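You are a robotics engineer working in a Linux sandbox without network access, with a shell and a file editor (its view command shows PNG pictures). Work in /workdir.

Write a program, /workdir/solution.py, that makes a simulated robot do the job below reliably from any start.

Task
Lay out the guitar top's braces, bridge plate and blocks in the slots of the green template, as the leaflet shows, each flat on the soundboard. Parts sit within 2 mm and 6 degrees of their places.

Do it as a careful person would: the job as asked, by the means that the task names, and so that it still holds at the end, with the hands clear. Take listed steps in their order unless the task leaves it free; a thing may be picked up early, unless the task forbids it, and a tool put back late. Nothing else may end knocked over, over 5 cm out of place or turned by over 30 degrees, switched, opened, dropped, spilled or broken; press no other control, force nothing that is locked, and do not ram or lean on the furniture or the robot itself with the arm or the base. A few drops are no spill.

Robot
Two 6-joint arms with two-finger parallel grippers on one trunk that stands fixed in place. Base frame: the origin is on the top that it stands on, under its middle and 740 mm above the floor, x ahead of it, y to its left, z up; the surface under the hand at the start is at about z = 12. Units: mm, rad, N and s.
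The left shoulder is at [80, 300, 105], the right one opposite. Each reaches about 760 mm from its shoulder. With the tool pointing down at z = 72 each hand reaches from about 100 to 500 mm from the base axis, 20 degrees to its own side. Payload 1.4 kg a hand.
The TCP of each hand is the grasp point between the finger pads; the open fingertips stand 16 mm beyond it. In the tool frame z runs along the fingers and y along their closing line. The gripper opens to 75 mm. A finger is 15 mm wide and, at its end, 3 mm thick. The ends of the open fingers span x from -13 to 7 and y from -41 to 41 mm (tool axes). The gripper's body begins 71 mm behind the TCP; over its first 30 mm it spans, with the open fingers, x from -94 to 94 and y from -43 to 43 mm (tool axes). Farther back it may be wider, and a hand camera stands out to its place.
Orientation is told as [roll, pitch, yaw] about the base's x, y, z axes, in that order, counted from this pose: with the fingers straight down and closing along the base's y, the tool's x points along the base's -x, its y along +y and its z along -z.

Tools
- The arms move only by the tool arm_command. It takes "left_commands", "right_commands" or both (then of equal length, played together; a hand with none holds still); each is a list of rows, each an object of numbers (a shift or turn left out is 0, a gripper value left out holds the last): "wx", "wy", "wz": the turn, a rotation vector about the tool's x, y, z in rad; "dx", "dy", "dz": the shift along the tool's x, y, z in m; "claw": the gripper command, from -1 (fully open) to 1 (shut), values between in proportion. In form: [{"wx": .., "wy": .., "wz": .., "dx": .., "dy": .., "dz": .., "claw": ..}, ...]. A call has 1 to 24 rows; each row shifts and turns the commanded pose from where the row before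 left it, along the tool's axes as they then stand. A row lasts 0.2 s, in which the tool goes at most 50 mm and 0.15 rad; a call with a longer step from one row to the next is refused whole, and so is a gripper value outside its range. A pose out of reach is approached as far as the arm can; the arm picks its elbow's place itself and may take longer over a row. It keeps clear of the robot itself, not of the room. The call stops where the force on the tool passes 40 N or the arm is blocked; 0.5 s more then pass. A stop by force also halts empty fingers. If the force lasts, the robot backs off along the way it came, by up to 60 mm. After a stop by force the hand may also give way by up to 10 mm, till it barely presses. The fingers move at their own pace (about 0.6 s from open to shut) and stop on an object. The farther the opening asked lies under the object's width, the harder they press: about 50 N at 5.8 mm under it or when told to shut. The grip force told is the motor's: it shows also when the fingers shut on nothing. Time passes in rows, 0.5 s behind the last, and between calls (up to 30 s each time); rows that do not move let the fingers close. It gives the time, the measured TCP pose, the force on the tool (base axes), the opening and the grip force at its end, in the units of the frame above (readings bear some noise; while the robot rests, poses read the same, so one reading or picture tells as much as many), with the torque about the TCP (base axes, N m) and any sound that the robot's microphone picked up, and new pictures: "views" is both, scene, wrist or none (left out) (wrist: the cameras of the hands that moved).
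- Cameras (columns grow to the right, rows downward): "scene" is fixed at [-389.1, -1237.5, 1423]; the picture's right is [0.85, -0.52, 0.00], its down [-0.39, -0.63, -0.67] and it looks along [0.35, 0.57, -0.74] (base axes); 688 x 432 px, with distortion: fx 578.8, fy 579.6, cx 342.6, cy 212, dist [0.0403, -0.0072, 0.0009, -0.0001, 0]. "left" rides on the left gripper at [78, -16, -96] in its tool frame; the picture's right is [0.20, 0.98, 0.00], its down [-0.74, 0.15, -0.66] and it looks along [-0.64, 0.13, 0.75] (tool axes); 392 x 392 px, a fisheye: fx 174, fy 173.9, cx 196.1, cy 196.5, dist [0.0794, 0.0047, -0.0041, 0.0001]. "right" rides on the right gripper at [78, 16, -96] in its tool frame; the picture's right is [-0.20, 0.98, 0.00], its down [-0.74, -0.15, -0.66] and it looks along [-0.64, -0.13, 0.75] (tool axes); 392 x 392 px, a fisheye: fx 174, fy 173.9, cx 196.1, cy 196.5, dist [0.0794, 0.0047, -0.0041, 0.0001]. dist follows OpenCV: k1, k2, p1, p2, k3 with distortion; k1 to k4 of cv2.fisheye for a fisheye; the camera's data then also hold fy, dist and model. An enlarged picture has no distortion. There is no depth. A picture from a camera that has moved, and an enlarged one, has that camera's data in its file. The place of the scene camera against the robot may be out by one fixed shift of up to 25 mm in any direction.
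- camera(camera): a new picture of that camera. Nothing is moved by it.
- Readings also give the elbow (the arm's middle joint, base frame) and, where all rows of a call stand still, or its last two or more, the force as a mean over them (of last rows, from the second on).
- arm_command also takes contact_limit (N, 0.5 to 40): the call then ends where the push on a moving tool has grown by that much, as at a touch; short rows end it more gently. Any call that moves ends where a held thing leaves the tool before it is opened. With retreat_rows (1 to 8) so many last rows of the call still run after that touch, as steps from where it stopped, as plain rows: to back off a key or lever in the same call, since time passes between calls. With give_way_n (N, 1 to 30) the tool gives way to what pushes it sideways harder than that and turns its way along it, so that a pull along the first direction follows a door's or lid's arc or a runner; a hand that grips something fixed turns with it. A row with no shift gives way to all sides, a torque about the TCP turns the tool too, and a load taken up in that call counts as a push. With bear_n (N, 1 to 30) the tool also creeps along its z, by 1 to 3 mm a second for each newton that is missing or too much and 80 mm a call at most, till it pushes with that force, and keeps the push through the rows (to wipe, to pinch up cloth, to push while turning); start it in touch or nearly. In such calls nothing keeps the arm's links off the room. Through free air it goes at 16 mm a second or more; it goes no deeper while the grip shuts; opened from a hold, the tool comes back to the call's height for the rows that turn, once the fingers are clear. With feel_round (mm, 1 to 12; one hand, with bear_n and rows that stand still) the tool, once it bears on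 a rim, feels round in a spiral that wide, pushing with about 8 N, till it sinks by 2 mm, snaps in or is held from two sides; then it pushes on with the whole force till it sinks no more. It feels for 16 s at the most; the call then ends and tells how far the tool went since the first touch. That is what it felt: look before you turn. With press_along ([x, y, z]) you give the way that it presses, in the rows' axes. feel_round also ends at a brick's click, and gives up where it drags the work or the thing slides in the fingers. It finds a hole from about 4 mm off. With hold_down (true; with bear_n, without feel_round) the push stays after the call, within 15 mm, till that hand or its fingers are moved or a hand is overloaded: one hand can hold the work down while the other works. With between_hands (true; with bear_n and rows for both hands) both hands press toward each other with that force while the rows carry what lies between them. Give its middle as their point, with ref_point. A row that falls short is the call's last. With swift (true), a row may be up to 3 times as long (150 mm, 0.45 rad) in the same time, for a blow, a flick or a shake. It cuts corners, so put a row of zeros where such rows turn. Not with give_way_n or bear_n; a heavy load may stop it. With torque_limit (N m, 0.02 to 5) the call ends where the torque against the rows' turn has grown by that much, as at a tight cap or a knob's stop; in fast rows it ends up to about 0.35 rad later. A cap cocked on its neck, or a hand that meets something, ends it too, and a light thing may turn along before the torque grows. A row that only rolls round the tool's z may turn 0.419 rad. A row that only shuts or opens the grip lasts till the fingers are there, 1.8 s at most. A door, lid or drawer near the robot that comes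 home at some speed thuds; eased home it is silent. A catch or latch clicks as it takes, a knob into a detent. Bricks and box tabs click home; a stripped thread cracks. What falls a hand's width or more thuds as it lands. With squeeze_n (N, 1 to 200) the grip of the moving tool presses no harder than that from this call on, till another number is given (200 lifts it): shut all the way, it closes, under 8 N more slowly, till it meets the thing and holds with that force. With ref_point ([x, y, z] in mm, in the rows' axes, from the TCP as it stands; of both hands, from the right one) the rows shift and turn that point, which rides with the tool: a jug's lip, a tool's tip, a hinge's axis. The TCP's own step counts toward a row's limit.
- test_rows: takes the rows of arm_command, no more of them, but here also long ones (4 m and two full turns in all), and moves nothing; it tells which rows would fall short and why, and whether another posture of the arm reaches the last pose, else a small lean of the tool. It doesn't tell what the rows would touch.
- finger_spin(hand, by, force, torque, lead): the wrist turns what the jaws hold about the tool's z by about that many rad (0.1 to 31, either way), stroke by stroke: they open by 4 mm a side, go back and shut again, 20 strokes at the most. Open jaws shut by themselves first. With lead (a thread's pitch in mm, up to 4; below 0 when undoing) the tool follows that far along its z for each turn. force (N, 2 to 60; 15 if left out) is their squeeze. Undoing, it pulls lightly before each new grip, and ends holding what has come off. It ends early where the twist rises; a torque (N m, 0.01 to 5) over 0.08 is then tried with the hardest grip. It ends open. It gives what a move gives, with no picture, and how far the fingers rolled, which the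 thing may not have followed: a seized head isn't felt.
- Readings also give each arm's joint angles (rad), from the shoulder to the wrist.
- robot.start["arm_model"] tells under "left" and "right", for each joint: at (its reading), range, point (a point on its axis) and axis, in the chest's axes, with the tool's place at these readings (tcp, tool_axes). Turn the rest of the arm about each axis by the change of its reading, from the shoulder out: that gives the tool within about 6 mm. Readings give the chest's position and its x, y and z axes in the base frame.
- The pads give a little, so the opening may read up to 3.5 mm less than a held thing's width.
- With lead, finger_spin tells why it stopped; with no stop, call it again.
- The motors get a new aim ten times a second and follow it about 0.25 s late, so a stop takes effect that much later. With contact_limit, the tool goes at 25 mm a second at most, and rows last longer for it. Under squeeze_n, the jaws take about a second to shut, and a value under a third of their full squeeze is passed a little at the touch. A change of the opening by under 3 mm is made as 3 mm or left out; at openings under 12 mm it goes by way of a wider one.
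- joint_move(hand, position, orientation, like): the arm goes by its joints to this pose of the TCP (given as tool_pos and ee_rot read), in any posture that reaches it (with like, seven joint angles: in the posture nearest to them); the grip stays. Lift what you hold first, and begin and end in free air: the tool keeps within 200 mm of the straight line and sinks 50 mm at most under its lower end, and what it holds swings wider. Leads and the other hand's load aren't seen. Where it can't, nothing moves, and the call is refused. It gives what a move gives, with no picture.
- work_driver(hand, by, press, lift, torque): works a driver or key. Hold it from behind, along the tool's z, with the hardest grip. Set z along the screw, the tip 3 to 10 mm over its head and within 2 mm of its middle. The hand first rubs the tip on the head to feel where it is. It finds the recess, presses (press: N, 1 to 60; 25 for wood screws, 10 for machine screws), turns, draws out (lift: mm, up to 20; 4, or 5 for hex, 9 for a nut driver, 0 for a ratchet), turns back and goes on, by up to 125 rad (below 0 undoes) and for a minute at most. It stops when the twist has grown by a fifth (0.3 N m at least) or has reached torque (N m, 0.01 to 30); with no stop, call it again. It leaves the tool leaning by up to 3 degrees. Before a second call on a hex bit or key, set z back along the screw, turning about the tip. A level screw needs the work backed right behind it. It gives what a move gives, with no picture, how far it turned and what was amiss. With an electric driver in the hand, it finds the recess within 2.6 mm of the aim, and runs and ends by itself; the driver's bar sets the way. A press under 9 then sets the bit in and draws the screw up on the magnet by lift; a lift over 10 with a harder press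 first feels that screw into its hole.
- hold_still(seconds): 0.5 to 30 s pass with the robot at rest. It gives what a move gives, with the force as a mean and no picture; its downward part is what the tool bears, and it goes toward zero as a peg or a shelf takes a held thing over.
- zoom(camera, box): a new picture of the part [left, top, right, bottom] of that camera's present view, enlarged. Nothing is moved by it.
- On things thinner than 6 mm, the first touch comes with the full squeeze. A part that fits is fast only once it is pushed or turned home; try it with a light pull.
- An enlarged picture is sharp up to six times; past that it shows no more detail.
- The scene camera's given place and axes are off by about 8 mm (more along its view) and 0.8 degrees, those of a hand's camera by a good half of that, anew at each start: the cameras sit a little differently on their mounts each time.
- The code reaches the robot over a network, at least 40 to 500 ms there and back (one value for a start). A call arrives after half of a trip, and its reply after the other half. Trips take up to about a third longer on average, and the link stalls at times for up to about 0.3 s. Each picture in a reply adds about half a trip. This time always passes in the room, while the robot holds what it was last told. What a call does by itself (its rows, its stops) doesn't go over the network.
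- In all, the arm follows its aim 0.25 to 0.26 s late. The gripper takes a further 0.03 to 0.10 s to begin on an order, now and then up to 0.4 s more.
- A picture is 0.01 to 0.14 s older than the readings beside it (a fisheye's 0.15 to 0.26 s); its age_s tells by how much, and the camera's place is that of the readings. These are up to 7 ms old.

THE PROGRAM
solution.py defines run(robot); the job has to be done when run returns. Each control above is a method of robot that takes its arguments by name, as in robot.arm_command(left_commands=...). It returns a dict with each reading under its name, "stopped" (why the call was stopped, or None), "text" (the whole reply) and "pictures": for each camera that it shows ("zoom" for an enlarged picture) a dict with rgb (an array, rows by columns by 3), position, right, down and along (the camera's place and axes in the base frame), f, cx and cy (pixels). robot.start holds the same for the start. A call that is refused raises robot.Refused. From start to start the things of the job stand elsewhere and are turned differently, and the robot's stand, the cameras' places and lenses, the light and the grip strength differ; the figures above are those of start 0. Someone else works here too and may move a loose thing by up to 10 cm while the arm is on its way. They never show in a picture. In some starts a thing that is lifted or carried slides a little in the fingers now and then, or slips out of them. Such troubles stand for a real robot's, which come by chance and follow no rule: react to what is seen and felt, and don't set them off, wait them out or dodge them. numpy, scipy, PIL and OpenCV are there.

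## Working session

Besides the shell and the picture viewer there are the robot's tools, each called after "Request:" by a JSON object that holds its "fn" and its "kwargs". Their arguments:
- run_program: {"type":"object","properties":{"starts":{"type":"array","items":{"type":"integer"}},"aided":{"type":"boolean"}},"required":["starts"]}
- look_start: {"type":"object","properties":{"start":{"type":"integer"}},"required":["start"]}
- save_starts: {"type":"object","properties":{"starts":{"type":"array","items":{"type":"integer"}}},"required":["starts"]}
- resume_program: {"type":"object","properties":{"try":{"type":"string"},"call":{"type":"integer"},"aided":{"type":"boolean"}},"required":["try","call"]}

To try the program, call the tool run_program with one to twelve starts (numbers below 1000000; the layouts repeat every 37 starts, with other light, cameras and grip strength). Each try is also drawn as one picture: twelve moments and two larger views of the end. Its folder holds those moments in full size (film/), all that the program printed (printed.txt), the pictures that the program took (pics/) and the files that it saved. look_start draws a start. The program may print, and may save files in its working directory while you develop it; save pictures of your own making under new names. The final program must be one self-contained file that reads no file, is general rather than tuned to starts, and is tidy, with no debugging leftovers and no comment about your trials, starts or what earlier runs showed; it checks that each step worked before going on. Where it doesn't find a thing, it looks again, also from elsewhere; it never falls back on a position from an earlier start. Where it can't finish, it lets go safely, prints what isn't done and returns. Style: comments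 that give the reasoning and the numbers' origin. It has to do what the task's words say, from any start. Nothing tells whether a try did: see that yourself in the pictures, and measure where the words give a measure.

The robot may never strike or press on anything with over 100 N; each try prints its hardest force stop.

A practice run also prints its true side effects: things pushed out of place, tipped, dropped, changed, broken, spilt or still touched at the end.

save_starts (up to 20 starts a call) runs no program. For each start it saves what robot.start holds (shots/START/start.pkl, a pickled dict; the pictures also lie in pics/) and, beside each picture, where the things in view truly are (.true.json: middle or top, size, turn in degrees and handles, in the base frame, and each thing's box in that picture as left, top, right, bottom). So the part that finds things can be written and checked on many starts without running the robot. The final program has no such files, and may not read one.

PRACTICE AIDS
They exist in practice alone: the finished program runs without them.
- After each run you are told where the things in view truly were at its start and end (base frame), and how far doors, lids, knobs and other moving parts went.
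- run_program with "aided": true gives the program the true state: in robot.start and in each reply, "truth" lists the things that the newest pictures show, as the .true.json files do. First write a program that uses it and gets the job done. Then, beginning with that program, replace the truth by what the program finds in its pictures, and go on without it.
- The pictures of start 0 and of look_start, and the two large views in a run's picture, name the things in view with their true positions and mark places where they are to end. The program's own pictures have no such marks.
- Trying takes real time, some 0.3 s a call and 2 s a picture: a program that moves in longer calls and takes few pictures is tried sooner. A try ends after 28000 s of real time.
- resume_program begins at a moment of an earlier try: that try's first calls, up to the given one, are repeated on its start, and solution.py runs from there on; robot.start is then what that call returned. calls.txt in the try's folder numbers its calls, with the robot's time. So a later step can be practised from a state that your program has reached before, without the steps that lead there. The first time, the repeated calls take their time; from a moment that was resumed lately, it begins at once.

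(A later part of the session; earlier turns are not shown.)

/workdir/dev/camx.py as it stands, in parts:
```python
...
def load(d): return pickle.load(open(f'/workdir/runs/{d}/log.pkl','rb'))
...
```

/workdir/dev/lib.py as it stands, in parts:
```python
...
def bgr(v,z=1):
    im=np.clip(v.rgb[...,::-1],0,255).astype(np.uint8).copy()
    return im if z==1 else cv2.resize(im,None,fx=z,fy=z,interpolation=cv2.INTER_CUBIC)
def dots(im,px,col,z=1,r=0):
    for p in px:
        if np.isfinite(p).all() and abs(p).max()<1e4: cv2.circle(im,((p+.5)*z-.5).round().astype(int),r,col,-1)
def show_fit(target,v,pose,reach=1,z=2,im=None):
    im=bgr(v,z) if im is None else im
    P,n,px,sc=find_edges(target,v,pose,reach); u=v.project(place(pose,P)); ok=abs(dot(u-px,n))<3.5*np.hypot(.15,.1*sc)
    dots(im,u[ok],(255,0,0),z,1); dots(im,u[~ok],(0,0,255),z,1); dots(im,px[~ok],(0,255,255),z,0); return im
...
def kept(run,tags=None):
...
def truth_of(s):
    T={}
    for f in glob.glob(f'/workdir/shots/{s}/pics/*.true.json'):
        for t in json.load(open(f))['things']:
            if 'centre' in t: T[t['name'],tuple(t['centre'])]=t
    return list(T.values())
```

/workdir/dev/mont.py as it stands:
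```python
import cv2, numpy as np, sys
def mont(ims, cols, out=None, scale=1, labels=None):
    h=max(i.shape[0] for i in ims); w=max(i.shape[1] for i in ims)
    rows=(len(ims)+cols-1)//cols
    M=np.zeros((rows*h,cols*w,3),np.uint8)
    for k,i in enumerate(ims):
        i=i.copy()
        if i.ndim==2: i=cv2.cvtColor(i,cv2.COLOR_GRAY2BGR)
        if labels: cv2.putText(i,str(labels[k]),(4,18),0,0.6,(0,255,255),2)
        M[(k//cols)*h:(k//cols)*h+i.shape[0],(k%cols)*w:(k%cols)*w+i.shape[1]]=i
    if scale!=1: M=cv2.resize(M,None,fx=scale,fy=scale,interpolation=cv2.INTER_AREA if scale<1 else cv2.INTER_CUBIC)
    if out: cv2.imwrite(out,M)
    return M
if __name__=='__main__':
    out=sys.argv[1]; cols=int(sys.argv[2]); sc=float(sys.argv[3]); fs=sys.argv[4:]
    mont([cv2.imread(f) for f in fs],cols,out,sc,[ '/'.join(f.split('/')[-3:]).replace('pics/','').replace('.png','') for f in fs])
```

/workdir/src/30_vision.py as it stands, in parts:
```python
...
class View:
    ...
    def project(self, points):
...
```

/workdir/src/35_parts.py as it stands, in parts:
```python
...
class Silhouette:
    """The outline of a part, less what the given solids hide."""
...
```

```bash
cd /workdir && cat src/60* src/70*
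```

```text
# ----------------------------------------------------------------------------------------------
# Getting to know the bench
# ----------------------------------------------------------------------------------------------

class Part:
    def __init__(self, shape, pose):
        self.shape, self.pose = shape, pose
        self.slot = None  # once it was seen to sit in one
        self.laid = False  # whether the robot has laid it on the bare bench

    @property
    def solid(self):
        return moved_planes(self.shape.planes, self.pose)

    @property
    def corners(self):
        return place(self.pose, self.shape.corners)

    @property
    def lowest(self):
        return self.corners[:, 2].min()

    @property
    def middle(self):
        return place(self.pose, self.shape.middle)


class Survey:
    """Moves the arms about, and finds the template and the parts with the hands' cameras."""

    FOLDED = np.array([0, -0.55, 1.35, 1.68, 0, 0])  # the hand 300 mm up and within 240 mm of the foot
    OVER_BLOCKS = 85.0

    def __init__(self, robot):
        self.robot = robot
        self.arms = [Arm(robot, side) for side in ("left", "right")]
        self.space = Space(self.arms)
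        self.parts = self.space.parts
        self.template = Template()
        self.calibration = None
        self.random = self.space.random
        self.patches = []  # of wood colour, not yet looked at
        self.strangers = []  # patches that turned out to be no part of the kit
        self.bare = np.zeros(self.space.cells.shape[:2], bool)  # cells seen to be empty bench
        self.seen_from = np.full(self.bare.shape, np.inf)  # the least distance from which each was seen

    def folded(self, arm, azimuth, spin):
        """A folded posture; both angles count toward the arm's own side."""
        return self.FOLDED + np.sign(arm.linkage.foot[1]) * np.array([azimuth, 0, 0, 0, 0, spin])

    def park(self, arm):
        posture = self.folded(arm, 1.3, 0)
        if norm(arm.q - posture) > 0.2:
            arm.follow(self.space.route(arm, posture), rest=0)

    def travel(self, arm, posture, floor=LOW_THINGS):
        """Take an arm to a posture by a free way, with the other one folded away."""
        for other in self.arms:
            if other is not arm:
                self.park(other)
        arm.follow(self.space.route(arm, posture, floor), 25 if arm.part else 35)
        if norm((arm.tool - arm.frames(posture)[-1])[:3, 3]) > 5:
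            arm.settle()
            arm.follow([posture])

    def look_at(self, arm, points, distance, toward=UP, spin=None):
        for posture in self.space.viewpoints(arm, np.atleast_2d(points), distance, toward, spin, self.OVER_BLOCKS)[:3]:
            try:
                return self.travel(arm, posture, self.OVER_BLOCKS)
            except Setback:
                continue
        raise Setback("no place to look from")

    def begin(self):
        """Fold the arms, look all round, and calibrate on the template."""
        for arm in self.arms:
            mounted = arm.find_mount()
            drawn_in = self.FOLDED + arm.q * [1, 0, 0, 0, 0, 1]
            arm.follow([drawn_in, self.folded(arm, 1.3, 0)])
            if not mounted and not arm.find_mount():
                raise Setback(f"the {arm.side} camera does not show its fingers")
        sweep = []
        for arm in self.arms:
            for azimuth in np.linspace(1.5, -0.9, 5):
                arm.follow([self.folded(arm, azimuth, 1.5)])
                sweep.append((arm, arm.look()))
                self.space.carve(sweep[-1][1], doubt=0.08)  # an uncalibrated hand is some degrees off
            arm.follow([self.folded(arm, 1.3, 0)], rest=0)
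        scene = View(self.robot.camera(camera="scene")["pictures"]["scene"])
        for view in [scene, *sorted((view for _, view in sweep), key=lambda v: -(greenness(v.rgb) > 0.15).sum())[:3]]:
            if self.calibrate(self.template.search(view, (300, 0), 600, np.radians(np.arange(0, 360, 4)))[0]):
                break
        else:
            raise Setback("the template was not found")
        self.space.forget()
        for arm, view in sweep:
            view.anchor(arm)
            self.take_in(view)
            keep('sweep', view)  #DEV

    def calibrate(self, guess):
        """Sight the template with both arms from several sides. Tells whether it is where guessed."""
        self.calibration = Calibration(self.arms, guess)
        for arm in sorted(self.arms, key=lambda a: norm(a.linkage.foot - guess[:3, 3])):
            inward = unit(arm.linkage.foot - guess[:3, 3])
            for distance, slant, spin in ((350, 0.5, 0), (240, 0.3, 1.5), (300, 0.9, -1.5), (220, 0.3, 0)):
                pose = self.calibration.template_pose
                try:
                    self.look_at(arm, place(pose, (20, 0, 0)), distance, unit(UP + slant * inward), spin)
                    self.sight_template([arm.zoom(place(pose, self.template.points), least=0.5)], 150)
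                    self.calibration.solve()
                except Setback as setback:
                    log(setback)  #DEV
                    continue
            if not self.calibration.sightings[arm.side]:
                return False
        return True

    def sight_template(self, views, span=40):
        self.template.solids = [part.solid for part in self.parts]
        fit = self.template.find(views, self.calibration.template_pose, span)
        keep('sight', views, fit)  #DEV
        log('sight', views[0].side, fit.share, fit.count, tw(inverse(self.calibration.template_pose) @ fit.pose))  #DEV
        if fit.share < 0.6 or fit.count < 100:
            raise Setback("the template does not show")
        self.calibration.add(views[0], fit)
        return fit.pose

    def distance_to_board(self, points):
        return box_distance(points * [1, 1, 0] + 10 * UP, self.calibration.template_pose, *BOARD)

    def within_reach(self, points):
        return (np.min([norm(points - arm.linkage.foot) for arm in self.arms], 0) < 760) & (points[..., 0] > -30)

    def take_in(self, view):
        """Note the free space, the bare bench and the wood that a wide view shows. Gives the wood's patches."""
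        cells, masks = self.space.cells, wood_masks(view)
        self.space.carve(view)
        distances = norm(cells - view.eye)
        steep = distances < 2.2 * view.eye[2]
        around = np.array([(x, y, 0) for x in (-3.3, 0, 3.3) for y in (-3.3, 0, 3.3)])
        self.bare[steep] |= sample(masks["bench"], view.project(cells[steep][:, None] + around)).min(1) > 0.5
        shown = steep & (sample(view.clear_pixels(10).astype(np.float32), view.project(cells)) > 0.9)
        self.seen_from[shown] = np.minimum(self.seen_from, distances)[shown]
        ground = view.on_level(np.stack(np.meshgrid(*map(np.arange, view.size)), -1), TEMPLATE_HEIGHT - SLOT_DEPTH)
        patches = [patch for patch in patches_in(view, masks, ground_mask(view) & (self.distance_to_board(ground) > 3))
                   if self.within_reach(patch.middle) and np.median(self.distance_to_board(patch.points)) > 8]
        self.patches += patches
        return patches

    def explained(self, patch):
        if hidden(patch.eye, patch.points, [part.solid for part in self.parts], 6 + patch.distance / 40).mean() > 0.8:
            return True
        return any(other.wood == patch.wood and np.median(norm(patch.points[::4, None] - other.points[::4]).min(1)) < 15
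                   for other in self.strangers)

    def look_with_either(self, points, distance, toward=UP):
        """Look at points with the nearer hand, or else with the other. Gives the arm that does."""
        for arm in sorted(self.arms, key=lambda a: norm(a.linkage.foot - points.mean(0))):
            try:
                self.look_at(arm, points, distance, toward)
                return arm
            except Setback as setback:
                log(setback)  #DEV
                failure = setback
        raise failure

    def side_view(self, a, b, slant):
        """The way from which to see the top and the nearer side of a part that lies from a to b."""
        foot = min((arm.linkage.foot for arm in self.arms), key=lambda foot: norm(foot - a) + norm(foot - b))
        across = unit(np.cross(b - a, UP))
        return unit(UP + slant * across * np.sign(dot(across, foot - a)) * (1 if norm(foot - (a + b) / 2) > 230 else -1))

    def examine(self, patch):
        """Look closely at a patch, and add the part that makes it to the known ones. Tells whether one does."""
        ends = patch.ends(self.random)
        arm = self.look_with_either(ends, 190 + 0.3 * norm(ends[1] - ends[0]), self.side_view(*ends, (0.6, -0.5, 0)[patch.looks % 3]))

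        def same(others):
            gaps = {other: np.median(norm(patch.points[::4, None] - other.points[::4]).min(1))
                    for other in others if other.wood == patch.wood and not self.explained(other)}
            return [other for other in sorted(gaps, key=gaps.get)[:1] if gaps[other] < 30]

        for wide in same(self.take_in(arm.look())):
            patch.points = wide.points
            view = arm.zoom(grown(wide.points, 12))
            masks = wood_masks(view)
            for close in same(patches_in(view, masks, True, patch.floor)):
                missing = self.missing()
                shapes = {LOWER_CROSS if shape.notch else shape: 0 for shape in missing + [SPACER]}
                found = recognise(view, masks[patch.wood], close, shapes, [part.solid for part in self.parts], self.random)
                if found and found[0].notch:
                    found = self.tell_cross_brace(arm, found[1])
                if found and found[0] in missing:
                    self.parts.append(Part(*found))
                    if not found[0].thin and patch.floor == 0:
                        self.calibration.add_level(arm, self.parts[-1].middle * [1, 1, 0] + self.parts[-1].lowest * UP, 3)
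                    return True
        return False

    def tell_cross_brace(self, arm, pose):
        """Which cross brace lies there and which way round, by its notch; None if that doesn't show."""
        view = arm.zoom(grown(place(pose, [(NOTCH_X, 0, 8), (-NOTCH_X, 0, 8)]), 20))
        signs = notch_signs(view, pose)
        log('notch', signs.ravel(), pp(pose))  #DEV
        keep('notch', view, pose)  #DEV
        second, first = np.sort(signs.ravel())[-2:]
        face, end = np.unravel_index(signs.argmax(), (2, 2))
        if first > max(0.08, 2.5 * second):
            return (LOWER_CROSS, UPPER_CROSS)[face], pose @ turn(2, np.pi * end)
        return None

    def missing(self):
        shapes = [slot.shape for slot in SLOTS]
        for part in self.parts:
            shapes.remove(part.shape)
        return shapes

    def search(self, near=None):
        """Look at all patches of wood, and then wherever the bench was seen worst, till no part is missing."""
        cells = self.space.cells
        for _ in range(80):
            woods = {shape.wood for shape in self.missing()}
            if not woods:
                break
            self.patches = [patch for patch in self.patches if patch.wood in woods and not self.explained(patch)]
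            here = min((arm.tool[:3, 3] for arm in self.arms), key=lambda point: point[2]) if near is None else near
            if self.patches:
                patch = min(self.patches, key=lambda p: norm(p.middle - here) + p.distance + 2000 * p.looks)
                try:
                    self.examine(patch)
                except Setback as setback:
                    log(setback)  #DEV
                    pass
                looks = patch.looks + 1
                for other in self.patches:
                    if other.wood == patch.wood and np.median(norm(other.points[::4, None] - patch.points[::4]).min(1)) < 15:
                        other.looks = looks
                if looks == 3:
                    self.strangers.append(patch)
                continue
            on_bench = self.within_reach(cells) & (distance_transform_edt(~self.bare) < 6)
            poorly_seen = cv2.blur((on_bench & (self.seen_from > 380)).astype(np.float32), (15, 15))
            if poorly_seen.max() < 0.04:
                break
            target = cells.reshape(-1, 3)[(poorly_seen * on_bench / (norm(cells - here) + 300)).argmax()]
            try:
                self.take_in(self.look_with_either(target[None], 260).look())
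            except Setback:
                pass
            self.seen_from[norm(cells - target) < 80] = 0
        self.calibration.solve()


# ----------------------------------------------------------------------------------------------
# Taking a part up and seating it
# ----------------------------------------------------------------------------------------------

CARRY_HEIGHT = 46.0  # of a carried part's underside: clear of the low things and the seated braces


def raised(tool, rise):
    """Tool poses drawn back along the fingers till they are so much higher."""
    return tool @ shift(z=rise / tool[..., 2, 2])


class Handler(Survey):
    def __init__(self, robot):
        super().__init__(robot)
        self.square_grasps = {shape: grasps_of(shape, True) for shape in SHAPES}

    def feasible(self, arm, tools, opening, part, grips=None):
        """Which stacks of tool poses (poses by ways) the arm can take without meeting anything."""
        postures = arm.solve(tools)
        good = (arm.linkage.room(postures) > 0.06).all(0)
        for posture in postures:
            ways = np.flatnonzero(good)
            if len(ways):
                good[ways] = self.space.clearance(arm, posture[ways], opening, part, None if grips is None else grips[ways], -5) > 2
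        return good

    def can_take(self, arm, part, pose, grasps):
        tools = pose @ grasps.tool
        return self.feasible(arm, np.array([tools, raised(tools, CARRY_HEIGHT)]), part.shape.width + 14, part)

    def can_seat(self, arm, part, seat, grips):
        tools = seat @ inverse(grips)
        return self.feasible(arm, np.array([tools, shift(z=CARRY_HEIGHT - seat[2, 3]) @ tools]), part.shape.width + 8, part)

    def seats(self, slot, template_pose):
        seat = template_pose @ slot.seat
        return [seat, seat @ turn(2, np.pi)] if slot.shape.reversible else [seat]

    def view_part(self, arm, part, doubt):
        """An enlarged view of what shows of a part that may lie `doubt` mm off."""
        points = place(part.pose, part.shape.edge_points)
        points = points[View(arm.first_picture, arm).shows(points)]
        if len(points) < 10:
            raise Setback(f"the {part.shape.name} is out of sight")
        return arm.zoom(grown(points, doubt))

    def track(self, view, part, spread):
        """Fit a part anew, near where it was."""
        outline = Silhouette(part.shape, [other.solid for other in self.parts if other is not part])
        spread = np.array(spread)
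        fit = fit_edges(outline, [view], part.pose, (4, 2.5, 1.5, 1, 0.6), spread)
        if fit.share < 0.85:
            starts = np.array([part.pose @ from_twist(twist) for twist in self.space.random.normal(size=(400, 6)) * spread])
            start = outline.search(view, wood_masks(view)[part.shape.wood], starts, spread / 2, self.space.random)
            fit = min(fit, fit_edges(outline, [view], start, (3, 1.5, 1, 0.6), spread, part.pose), key=lambda f: f.error)
        keep('track', view, part.shape, part.pose, fit)  #DEV
        log('track', part.shape.name, fit.share, fit.count, tw(inverse(part.pose) @ fit.pose), 'z', fit.pose[2, 3])  #DEV
        if fit.share < 0.6:
            raise Setback(f"the {part.shape.name} is not where it was")
        return fit.pose

    def pick(self, arm, part, grasp):
        shape = part.shape
        arm.open_to(grasp.opening)
        self.travel(arm, arm.solve(raised(part.pose @ grasp.tool, CARRY_HEIGHT)))
        arm.settle()
        part.pose = self.track(self.view_part(arm, part, 12), part, (5, 5, 1.5, 0.01, 0.01, 0.03))
        arm.glide(raised(part.pose @ grasp.tool, shape.height - grasp.tips + 3), rest=3)
        part.pose = self.track(self.view_part(arm, part, 6), part, (1, 1, 1, 0.005, 0.005, 0.02))
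        if shape.height < LOW_THINGS:
            on_bench = shift(z=-grasp.tips - part.rest) @ part.pose @ grasp.tool
            if arm.lower(shift(z=4) @ on_bench, 10):
                log('bench at', (arm.tool - on_bench)[2, 3], 'part', part.pose[2, 3])  #DEV
                part.pose = shift(z=(arm.tool - on_bench)[2, 3] + 0.3) @ part.pose
        tool = part.pose @ grasp.tool
        arm.glide(tool)
        arm.open_to(0)
        log('shut', arm.opening, tw(inverse(tool) @ arm.tool), DEV.reply[arm.side + '_grip_force'])  #DEV
        if not -3.6 < arm.opening - shape.width < 1.5:
            raise Setback(f"the fingers missed the {shape.name}")
        arm.part, arm.grip = part, squared(inverse(arm.tool) @ part.pose)
        self.track_held(arm, self.view_part(arm, part, 6), (2, 0.2, 0.2, 0.003, 0.003, 0.005))
        arm.glide(raised(arm.tool, CARRY_HEIGHT - part.pose[2, 3]))

    def track_held(self, arm, view, spread):
        arm.part.pose = arm.tool @ arm.grip
        arm.part.pose = self.track(view, arm.part, spread)
        arm.grip = inverse(arm.tool) @ arm.part.pose
        log('grip', pp(arm.grip))  #DEV

    def bring(self, arm, slot, way_round):
        """Carry the held part to just over its slot. Gives the seat as seen from there."""
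        part = arm.part
        seat = self.seats(slot, self.calibration.template_pose)[way_round]
        self.travel(arm, arm.solve(shift(z=CARRY_HEIGHT - seat[2, 3]) @ seat @ inverse(arm.grip)))
        arm.settle()
        arm.glide(shift(z=(18 if slot.shape is UPPER_CROSS else 6) + 6) @ seat @ inverse(arm.grip), rest=3)
        part.pose = arm.tool @ arm.grip
        views = [arm.look(), self.view_part(arm, part, 15)]
        self.track_held(arm, views[1], (3, 0.2, 0.5, 0.01, 0.01, 0.005))
        return self.seats(slot, self.sight_template(views))[way_round]

    def insert(self, arm, seat):
        shape = arm.part.shape
        end, side = np.sign(arm.grip[0, 0]), -1
        corner = shift(end * shape.length / 2, side * shape.width / 2)
        signs = np.array([end, side, 1])

        def tool(position, roll, pitch):
            tilted = turn(0, -side * roll * min(0.2, 1.8 / shape.width)) @ turn(1, end * pitch * (0.02 + 4.5 / shape.length))
            return seat @ corner @ shift(*position * signs) @ tilted @ inverse(corner) @ inverse(arm.grip)

        def posture(position, roll, pitch, force, point=corner):
            pose = tool(position, roll, pitch)
            return arm.pushing(pose, (pose @ arm.grip @ point)[:3, 3], seat[:3, :3] @ (force * signs))

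        def show(tag): log(tag, ((place(inverse(seat) @ arm.tool @ arm.grip, [corner[:3, 3], corner[:3, 3] * [-1, 1, 1]]) - [corner[:3, 3], corner[:3, 3] * [-1, 1, 1]]) * signs).round(1), 'F', (arm.force @ seat[:3, :3] * signs).round())  #DEV
        arm.lower(tool((-3.5, -2, SLOT_DEPTH + 1.5), 1, 1), 5)
        show('touch')  #DEV
        rim = (inverse(seat) @ arm.tool @ arm.grip @ corner)[2, 3]
        arm.follow([posture((-3.5, 0.4, rim - 0.5), 1, 1, (0, 6, -4))], 2, 1)
        show('side')  #DEV
        arm.follow([posture((-3.5, 0.4, rim - 1.5), 0.5, 1, (0, 1.5, -3)), posture((0.6, 0.4, rim - 2), 0.3, 1, (7, 0.5, -2))], 2, 1)
        show('end')  #DEV
        arm.follow([posture((0.6, 0.2, rim - 3), 0, 0, (5, 0, -4), np.eye(4)), posture((0.3, 0, rim - 3), 0, 0, (0, 0, -10), np.eye(4))], 2, 1)
        show('home')  #DEV

    def let_go(self, arm):
        part = arm.part
        part.pose = arm.tool @ arm.grip
        arm.glide(arm.tool)
        arm.open_to(arm.opening + 8)
        arm.part = arm.grip = None
        arm.glide(raised(arm.tool, 35), rest=3)


def squared(grip):
    """A part's pose in the tool's frame once flat pads have centred it and turned it straight."""
    across = np.array([0, np.sign(grip[1, 1]), 0])
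    along = unit(grip[:3, 0] * [1, 0, 1])
    return frame(np.transpose([along, across, np.cross(along, across)]), grip[:3, 3] * [1, 0, 1])
```

```bash
cd /workdir && cat dev/devlog.py dev/e8.py dev/e9.py dev/lib.py dev/ins.sh dev/tr.py
```

```text
import pickle,time,traceback,copy,os,sys,json
np.set_printoptions(suppress=True,linewidth=200,precision=2)
class DEV: calls=0; pics=0; truth={}; kept=[]; t0=time.time(); f=None; reply=None; clock=0; job=None
def tw(p): return to_twist(p)*[1,1,1,57.3,57.3,57.3]
def pp(p): return np.r_[p[:3,3],Rotation.from_matrix(p[:3,:3]).as_euler('xyz',degrees=True)].round(1)
def log(*a):
    if DEV.f is None: DEV.f=open('log.txt','w')
    print(f'[{DEV.calls}]',*[round(float(x),2) if isinstance(x,(float,np.floating)) else ' '.join(str(x).split()).replace('[ ','[') for x in a],file=DEV.f,flush=True)
def keep(tag,*a):
    def slim(x):
        if isinstance(x,(list,tuple)): return [slim(y) for y in x]
        if isinstance(x,View): return {'view':{k:v for k,v in x.__dict__.items() if k in('size','focal','centre','lens','dist','pose','gripper','side','q','opening','tool','number')}}
        if isinstance(x,Shape): return {'shape':x.name}
        if isinstance(x,Fit): return {'fit':x.__dict__}
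        return x
    with open('kept.pkl','ab') as f: pickle.dump((tag,DEV.calls,slim(a)),f)
class Spy:
    def __init__(s,robot):
        s.r=robot; s.start=robot.start; s.Refused=robot.Refused; s.see(robot.start)
    def see(s,r):
        DEV.reply=r; DEV.clock=r.get('clock',DEV.clock)
        for n,p in (r.get('pictures') or {}).items(): p['number']=f'{DEV.calls:03d}_{n}'; DEV.pics+=1; os.makedirs('my',exist_ok=True); cv2.imwrite('my/'+p['number']+'.png',p['rgb'][...,::-1])
        t=r.get('truth')
        if t:
            t=t if isinstance(t,list) else t.get('things',[])
            DEV.last_truth=t
    def __getattr__(s,name):
        def call(**kw):
            r=getattr(s.r,name)(**kw); DEV.calls+=1; s.see(r)
            if r.get('stopped'): log('STOPPED',r['stopped'][:200])
            if 'sound' in r.get('text','').lower() or 'heard' in r.get('text','').lower(): log('SOUND',[l for l in r['text'].splitlines() if 'sound' in l.lower() or 'heard' in l.lower()])
            return r
        return call
def dev_wrap(fn):
    def wrapped(robot):
        DEV.t0=time.time(); c0=time.process_time()
        pickle.dump(robot.start,open('start.pkl','wb'))
        try: fn(Spy(robot))
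        except Exception: log(traceback.format_exc()); print(traceback.format_exc()[-900:])
        finally: log('end: pics',DEV.pics,'clock',DEV.clock,'real',time.time()-DEV.t0,'cpu',time.process_time()-c0)
    return wrapped
def true_parts(truth):
    out=[]
    for t in truth:
        for s in SHAPES:
            if s.name==t['name']:
                out.append(Part(s,flat_pose(*t['centre'][:2],max(0,t['centre'][2]-s.height/2),np.radians(t['yaw'])+(np.pi/2 if s.wood=='red' else 0)))); out[-1].truth=t
    return out
def checkpoint(job,**extra):
    class P(pickle.Pickler):
        def persistent_id(s,o):
            if isinstance(o,Spy): return ('robot',)
            if isinstance(o,Shape): return ('shape',o.name)
            if isinstance(o,Slot): return ('slot',SLOTS.index(o))
            if isinstance(o,type) and globals().get(o.__name__) is o and o.__module__==Spy.__module__: return ('class',o.__name__)
    os.makedirs('cp',exist_ok=True)
    with open(f'cp/{DEV.calls}.pkl','wb') as f: P(f).dump((job,extra,DEV.calls,DEV.clock))
    open('cp/index.txt','a').write(f'{DEV.calls} {DEV.clock} {DEV.reply["left_tool_pos"][0]} {DEV.reply["right_tool_pos"][0]}\n'); log('CHECKPOINT')
def load_checkpoint(path,robot):
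    class U(pickle.Unpickler):
        def persistent_load(s,p):
            return robot if p[0]=='robot' else [x for x in globals().values() if isinstance(x,Shape) and x.name==p[1]][0] if p[0]=='shape' else SLOTS[p[1]] if p[0]=='slot' else globals()[p[1]]
    return U(open(path,'rb')).load()
def restore(robot):
    import glob
    st=robot.start
    if st['clock']<1: return None,None
    best=[]
    for f in sorted(glob.glob('/workdir/runs/*/cp/index.txt'))[::-1]:
        for l in open(f):
            n,c,a,b=l.split(); best.append((round(abs(float(c)-st['clock'])/10+abs(float(a)-st['left_tool_pos'][0])+abs(float(b)-st['right_tool_pos'][0]),3),len(best),f.replace('index.txt',n+'.pkl')))
    d,_,path=min(best); job,extra,DEV.calls,_=load_checkpoint(path,robot); log('restored',path,d); return job,extra
def layout_truth():
    import glob,re
    s=int(re.search(r'start(\d+)',os.getcwd()).group(1))%37; T={}
    for f in glob.glob(f'/workdir/shots/{s}/pics/*.true.json'):
        for t in json.load(open(f))['things']:
            if 'centre' in t: T[t['name'],tuple(t['centre'])]=t
    return true_parts(list(T.values()))
def compare(parts):
    T=layout_truth()
    for p in parts:
        t=min((t for t in T if t.shape is p.shape),key=lambda t:norm(t.middle-p.middle),default=None)
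        if t: log('FOUND',p.shape.name,(p.middle-t.middle).round(),round(np.degrees(wrap(yaw_of(p.pose)-yaw_of(t.pose)))),pp(p.pose)[3:5])
def tell(robot,S,slot):
    robot.camera(camera='scene'); seat=DEV.T@slot.seat
    p=min((p for p in true_parts(DEV.last_truth) if p.shape is slot.shape),key=lambda p:norm(p.pose[:3,3]-seat[:3,3]),default=None)
    if p: log('TRUTH',p.truth['name'],(inverse(seat)@p.pose)[:2,3],p.truth['tilt'],p.truth['foot_top_z'])
def run(robot):
    S,x=restore(robot)
    if S is None:
        S=Handler(robot); S.begin()
        for a in S.arms: S.park(a)
        robot.camera(camera='scene'); S.parts+=true_parts(DEV.last_truth)
        for p in S.parts: p.rest=p.truth['foot_top_z'][0]
        S.arms[0].open_to(20); checkpoint(S); log(S.calibration.values[4:].reshape(2,-1)/Calibration.SPREAD)
    DEV.T=S.calibration.template_pose
    for slot in [SLOTS[i] for i in (0,4,5,8,9,10,11)]:
        for part in [p for p in S.parts if p.shape is slot.shape and not p.slot]:
            g=S.square_grasps[part.shape]
            arm=min(S.arms,key=lambda a:norm(a.linkage.foot-part.middle))
            try:
                S.look_at(arm,part.corners,240,unit(UP+.4*part.pose[:3,1]*np.sign(dot(part.pose[:3,1],arm.linkage.foot-part.middle))))
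                S.space.carve(arm.look()); part.pose=S.track(S.view_part(arm,part,20),part,(8,8,3,.01,.01,.03))
                ways=[(g[ok][0].cost,i,k,g[ok][0]) for i,a in enumerate(S.arms) for k,seat in enumerate(S.seats(slot,DEV.T)) for ok in [S.can_take(a,part,part.pose,g)&S.can_seat(a,part,seat,g.grip)] if ok.any()]
                log('=====',part.shape.name,[w[:3] for w in ways])
                if not ways: continue
                _,i,k,grasp=min(ways,key=lambda w:w[0]); arm=S.arms[i]
                S.pick(arm,part,grasp); seat=S.bring(arm,slot,k); arm.send([arm.aim]); checkpoint(S,i=i,seat=seat,slot=slot)
                S.insert(arm,seat); S.view_part(arm,part,15); S.let_go(arm); S.view_part(arm,part,15); part.slot=slot; tell(robot,S,slot); break
            except Setback as e:
                log('SETBACK',e)
                if arm.part: return
def run(robot):
    S=Handler(robot); S.begin(); log('begun',time.time()-DEV.t0); S.search(); compare(S.parts); log('MISSING',[s.name for s in S.missing()]); keep('maps',S.bare,S.seen_from,S.space.free_from)
    S.arms[0].send([S.arms[0].aim]); checkpoint(S)
import glob,pickle,sys,json,time
sys.path.insert(0,'/workdir/dev')
for f in sorted(glob.glob('/workdir/src/*.py')):
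    exec(compile(open(f).read(),f,'exec'))
from mont import mont
np.set_printoptions(suppress=True,linewidth=170,precision=2)
def start(s): return pickle.load(open(f'/workdir/shots/{s}/start.pkl','rb'))
def bgr(v,z=1):
    im=np.clip(v.rgb[...,::-1],0,255).astype(np.uint8).copy()
    return im if z==1 else cv2.resize(im,None,fx=z,fy=z,interpolation=cv2.INTER_CUBIC)
def dots(im,px,col,z=1,r=0):
    for p in px:
        if np.isfinite(p).all() and abs(p).max()<1e4: cv2.circle(im,((p+.5)*z-.5).round().astype(int),r,col,-1)
def show_fit(target,v,pose,reach=1,z=2,im=None):
    im=bgr(v,z) if im is None else im
    P,n,px,sc=find_edges(target,v,pose,reach); u=v.project(place(pose,P)); ok=abs(dot(u-px,n))<3.5*np.hypot(.15,.1*sc)
    dots(im,u[ok],(255,0,0),z,1); dots(im,u[~ok],(0,0,255),z,1); dots(im,px[~ok],(0,255,255),z,0); return im
exec(open('/workdir/dev/devlog.py').read())
def log(*a): print(*[round(float(x),2) if isinstance(x,(float,np.floating)) else x for x in a])
def keep(*a): pass
def kept(run,tags=None):
    d=glob.glob(f'/workdir/runs/{run}')[0]; out=[]
    def fat(x):
        if isinstance(x,list): return [fat(y) for y in x]
        if isinstance(x,dict) and 'view' in x:
            v=View.__new__(View); v.__dict__.update(x['view']); v.rgb=cv2.imread(f"{d}/my/{v.number}.png")[...,::-1].astype(np.float32); return v
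        if isinstance(x,dict) and 'shape' in x: return [s for s in SHAPES+[SPACER] if s.name==x['shape']][0]
        if isinstance(x,dict) and 'fit' in x: f=Fit(None); f.__dict__.update(x['fit']); return f
        return x
    with open(d+'/kept.pkl','rb') as f:
        while True:
            try: tag,n,a=pickle.load(f)
            except EOFError: break
            if tags is None or (tags(tag,n) if callable(tags) else tag in tags): out.append((tag,n,*fat(a)))
    return out
def show_map(m):
    im=cv2.applyColorMap(np.clip(np.nan_to_num(m,posinf=400)/400*255,0,255).astype(np.uint8),cv2.COLORMAP_JET)[::-1,::-1]
    return cv2.resize(im,None,fx=3.39,fy=3.11,interpolation=cv2.INTER_NEAREST)
class FakeRobot:
    class Refused(Exception): pass
    def __init__(s,st): s.start=st
def rstart(run): return pickle.load(open(glob.glob(f'/workdir/runs/{run}')[0]+'/start.pkl','rb'))
def truth_of(s):
    T={}
    for f in glob.glob(f'/workdir/shots/{s}/pics/*.true.json'):
        for t in json.load(open(f))['things']:
            if 'centre' in t: T[t['name'],tuple(t['centre'])]=t
    return list(T.values())
for d in /workdir/runs/$1*; do echo $d; grep -E "^\[[0-9]+\] (=====|TRUTH|touch|side|end |home|bench|shut|SETB|Trace|STOP|stop)" $d/log.txt | sed 's/np.float64//g' | cut -c1-${2:-100}; done
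from lib import *
# python tr.py run call call ... : tracked fits
ims=[]
for a in sys.argv[1:]:
    if not a.isdigit(): run=a; continue
    K=kept(run,lambda t,n:t=='track' and n==int(a))
    if K:
        _,n,v,sh,p0,f=K[-1]; ims.append(show_fit(Silhouette(sh),v,f.pose,1,1))
    else: ims.append(cv2.imread(glob.glob(f'/workdir/runs/{run}/my/{int(a):03d}_*')[0]))
mont(ims,min(4,len(ims)),'../view/a.png')
```

View /workdir/start0/pics/000_scene.png

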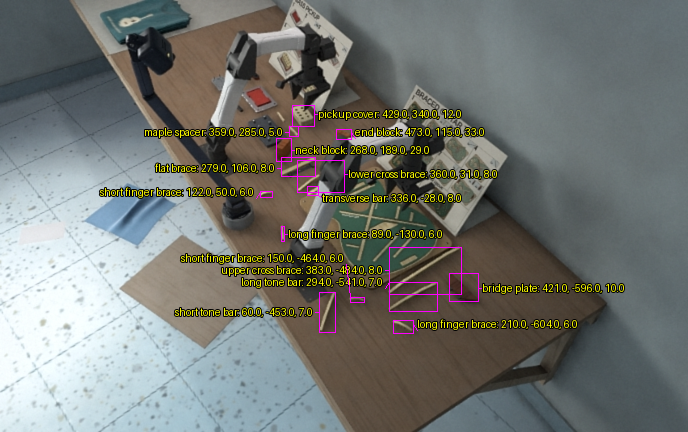

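```bash
cd /workdir && ls -d runs/021* && grep -c recognise runs/021*/log.txt; grep -E "recognise pale \[3[234][0-9]" runs/021_start0/log.txt | head -5 | cut -c1-200; grep -B2 -A2 "no place" runs/021*/log.txt | head -12 | cut -c1-220
```

```text
runs/021_start0
runs/021_start7
runs/021_start0/log.txt:79
runs/021_start7/log.txt:66
[78] recognise pale [349. 289. 7.] 61 [('maple spacer', 0.29, 1.0, [1.8, 0.3]), ('maple spacer', 2.95, 0.56, [4.6, 90.2]), ('long finger brace', 2.97, 0.6, [11.8, 89.8])]
[81] recognise pale [349. 387. 7.] 61 [('maple spacer', 0.3, 1.0, [1.9, -0.4]), ('long finger brace', 2.81, 0.47, [8.2, 0.1]), ('long finger brace', 2.95, 0.6, [12.0, 90.0])]
[90] recognise pale [349. 285. 7.] 61 [('maple spacer', 0.29, 1.0, [1.4, 0.3]), ('long finger brace', 2.86, 0.47, [7.5, -0.6]), ('long finger brace', 2.93, 0.6, [11.3, 90.6])]
[96] recognise pale [349. 285. 7.] 61 [('maple spacer', 0.27, 1.0, [1.7, 0.2]), ('long finger brace', 2.82, 0.47, [7.8, -0.3]), ('long finger brace', 2.96, 0.6, [11.7, 90.6])]
[102] recognise pale [349. 285. 7.] 60 [('maple spacer', 0.29, 1.0, [1.7, -0.0]), ('long finger brace', 2.87, 0.47, [7.8, -0.1]), ('long finger brace', 3.31, 0.47, [-2.2, 89.9])]
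runs/021_start7/log.txt-[59] sight left 0.88 226 [-1.96 2.82 -1.25 -0.04 0.17 0.35]
runs/021_start7/log.txt-[59] begun 72.36
runs/021_start7/log.txt:[59] no place to look from
runs/021_start7/log.txt-[61] box [154.89 60.11 223.46 118.81] [-0.29 -0.95 0.19 -0.47]
runs/021_start7/log.txt-[62] recognise pale [290. -120. 7.] 41 [('short finger brace', 0.38, 1.0, [2.2, -0.3]), ('long finger brace', 1.73, 0.74, [0.1, -0.1]), ('short finger brace', 3.26, 0.52, [3.1, 90.0])]
```

```bash
cd /workdir && grep -E "recognise" runs/021_start0/log.txt | grep -v "spacer', 0" | head -14 | cut -c1-150; cd dev; cat > t18.py <<'E'
from lib import *
run=sys.argv[1]; ims=[]
for n in sys.argv[2:]:
    _,n,v,pts,wood,f=kept(run,lambda t,k:t=='recognise' and k==int(n))[-1]
    im=bgr(v); dots(im,v.project(pts),(0,0,255)); ims.append(im)
    if f: ims.append(show_fit(Silhouette(f[0][0]),v,f[0][1],1,1))
mont(ims,min(4,len(ims)),'../view/a.png')
E
```

```text
[62] recognise pale [276. -43. 7.] 225 []
[65] recognise pale [77. -132. 7.] 58 [('long finger brace', 0.12, 1.0, [1.1, -0.2]), ('maple spacer', 2.26, 0.72, [-2.6, 89.8]), ('maple spacer', 2.3
[69] recognise pale [114. 50. 7.] 40 [('short finger brace', 0.31, 1.0, [1.2, -0.0]), ('short finger brace', 2.32, 0.67, [3.7, 90.0])]
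[72] recognise pale [255. 103. 7.] 144 [('flat brace', 0.74, 0.93, [5.1, 0.6]), ('flat brace', 0.79, 0.93, [5.0, -1.0]), ('short tone bar', 2.28, 0.6,
[75] recognise red [261. 182. 20.] 81 [('neck block', 0.86, 0.87, [0.5, -0.1]), ('end block', 2.86, 0.49, [-5.9, -0.3]), ('neck block', 3.38, 0.47, [4
[93] recognise pale [401. 347. 7.] 102 []
[105] recognise pale [411. 339. 7.] 98 []
[117] recognise red [322. 535. 20.] 102 [('end block', 3.35, 0.35, [3.5, 0.0])]
[132] recognise pale [402. 347. 7.] 99 []
[144] recognise pale [404. 350. 7.] 98 []
[168] recognise pale [402. 345. 7.] 98 []
[177] recognise red [322. 536. 20.] 103 []
[186] recognise pale [402. 345. 7.] 101 []
[195] recognise pale [412. 339. 7.] 99 []
```

```bash
cd /workdir/dev; rm -f ../view/a.png; python t18.py 021_start0 62 93 117
```

```text
(no output)
```

View /workdir/view/a.png

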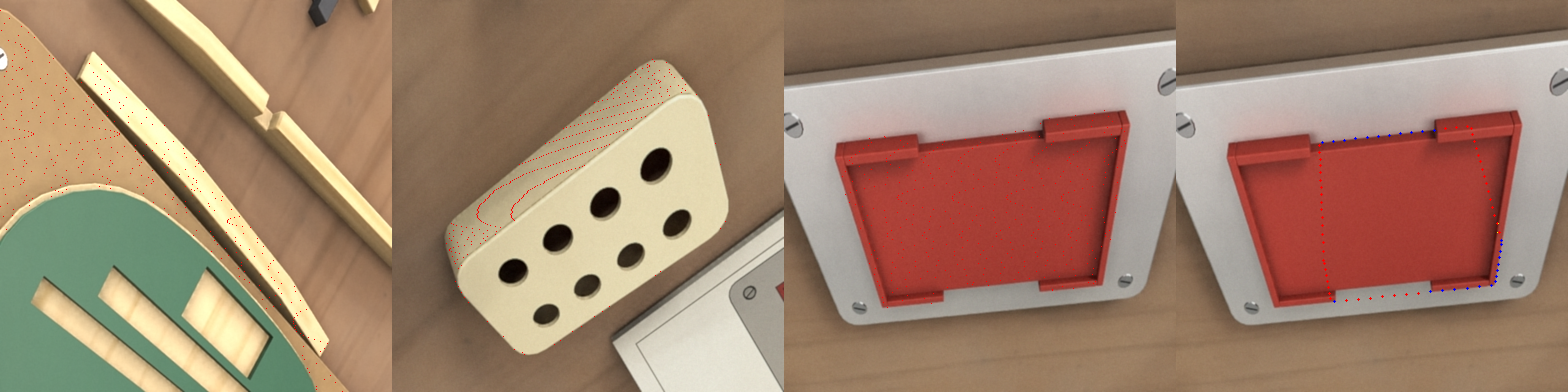

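```bash
cd /workdir/dev; python - <<'E'
from lib import *
T=truth_of(0)
for t in T[:3]: print(t)
print(sorted(set(t['name'] for t in T)))
j=json.load(open(glob.glob('/workdir/shots/0/pics/*scene.true.json')[0])); print([k for k in j]); print([t for t in j['things'] if 'centre' not in t][:3])
E
cat t13.py; cat layouts.py | head -30; ls *.pkl *.json *.npy 2>/dev/null; ls ../runs/021_start0; cat ../runs/021_start0/printed.txt | tail -5 | cut -c1-600
```

```text
{'name': 'lower cross brace', 'centre': [360.0, 31.0, 8.0], 'size': [280.0, 8.0, 16.0], 'yaw': 10.0, 'tilt': 0, 'foot_top_z': [0.0, 16.0], 'box': [-21, 9, 89, 180]}
{'name': 'upper cross brace', 'centre': [383.0, -484.0, 8.0], 'size': [280.0, 8.0, 16.0], 'yaw': 4.0, 'tilt': 0, 'foot_top_z': [0.0, 16.0]}
{'name': 'transverse bar', 'centre': [336.0, -28.0, 8.0], 'size': [190.0, 12.0, 16.0], 'yaw': -1.0, 'tilt': 0, 'foot_top_z': [0.0, 16.0], 'box': [-17, 67, 25, 141]}
['bridge plate', 'end block', 'flat brace', 'long finger brace', 'long tone bar', 'lower cross brace', 'maple spacer', 'neck block', 'pickup cover', 'pole piece', 'short finger brace', 'short tone bar', 'transverse bar', 'upper cross brace']
['time_s', 'things']
[]
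from lib import *
G={}
for sh in SHAPES:
    t=time.time(); G[sh]=[grasps_of(sh,True),grasps_of(sh,False)]; print(sh.name,[len(g) for g in G[sh]],round(time.time()-t,2),end='; ')
print()
out=[]
for s in range(37):
    arms=[Arm(FakeRobot(start(s)),x) for x in('left','right')]
    for P in true_parts(truth_of(s)):
        sh,pose=P.shape,P.pose
        for g in G[sh]:
            ok=np.zeros(len(g),bool); tools=pose@g.tool
            for a in arms: ok|=(a.solve(tools)[1]>.05)&(a.solve(tools@shift(z=-30))[1]>.03)
            ok&=(place_each(tools,HAND_BALLS[:,:3])[...,2]-HAND_BALLS[:,3]).min(1)>8
            if ok.any(): break
        if not ok.any() or not g[0].square:
            d=min((pose[:3,3]-a.linkage.foot for a in arms),key=norm); i=ok.argmax(); y=g.tool[i][:3,1]
            out.append((int(norm(d)),f"{s}:{sh.name} {norm(d):.0f} "+(f"p{np.degrees(np.arccos(-g.grip[i][2,2])):.0f} r{np.degrees(np.arcsin(abs(y[2]))):.0f} s{np.degrees(np.arctan(abs(y[0]/y[1]))):.0f}" if ok.any() else 'NONE')))
print('; '.join(x[1] for x in sorted(out)))
import json,glob,pickle,numpy as np,cv2
from mont import mont
def truth(s):
    T={}
    for c in ['scene','left','right']:
        j=json.load(open(f'/workdir/shots/{s}/pics/000_{c}.true.json'))
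        for t in j['things']:
            T[(t['name'],tuple(t['centre']))]=t
    return list(T.values())
if __name__=='__main__':
  ims=[]
  for s in range(37):
    im=np.full((250,380,3),255,np.uint8)
    P=lambda x,y:(int(180-y/4.2),int(225-x/4.2))
    for y in(300,-300):
        cv2.circle(im,P(60,y),12,(0,0,0),1); cv2.circle(im,P(60,y),int(500/4.2),(200,200,200),1)
    cv2.circle(im,P(0,0),10,(0,0,0),1)
    for t in truth(s):
        a=np.radians(t['yaw']); u=np.array([np.cos(a),np.sin(a)]);v=np.array([-u[1],u[0]]);c=np.array(t['centre'][:2])
        pts=[P(*(c+i*u*t['size'][0]/2+j*v*t['size'][1]/2)) for i,j in((1,1),(1,-1),(-1,-1),(-1,1))]
        n=t['name']
        col={'lower cross brace':(255,0,0),'upper cross brace':(0,0,255),'transverse bar':(0,150,0),'flat brace':(200,0,200),'bridge plate':(0,60,120),'neck block':(0,128,255),'end block':(0,200,255)}.get(n,(0,0,0) if ('brace' in n or 'bar' in n) else (170,170,170))
        cv2.polylines(im,[np.array(pts)],True,col,1)
    ims.append(im)
  mont(ims,5,'/workdir/view/a.png',1,list(range(37)))
  for s in range(37):
    print(s,[(t['name'][:9],t['tilt'],t['foot_top_z']) for t in truth(s) if (t['tilt'] or t['foot_top_z'][0]>0) and t['name']!='pole piece'], [(t['centre'],t['yaw']) for t in truth(s) if t['name']=='bridge plate'])
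006_start25.pkl
006_start3.pkl
cal25.pkl
calls.txt
cp
film
film.png
kept.pkl
log.txt
my
pics
printed.txt
solution.py
start.pkl
```

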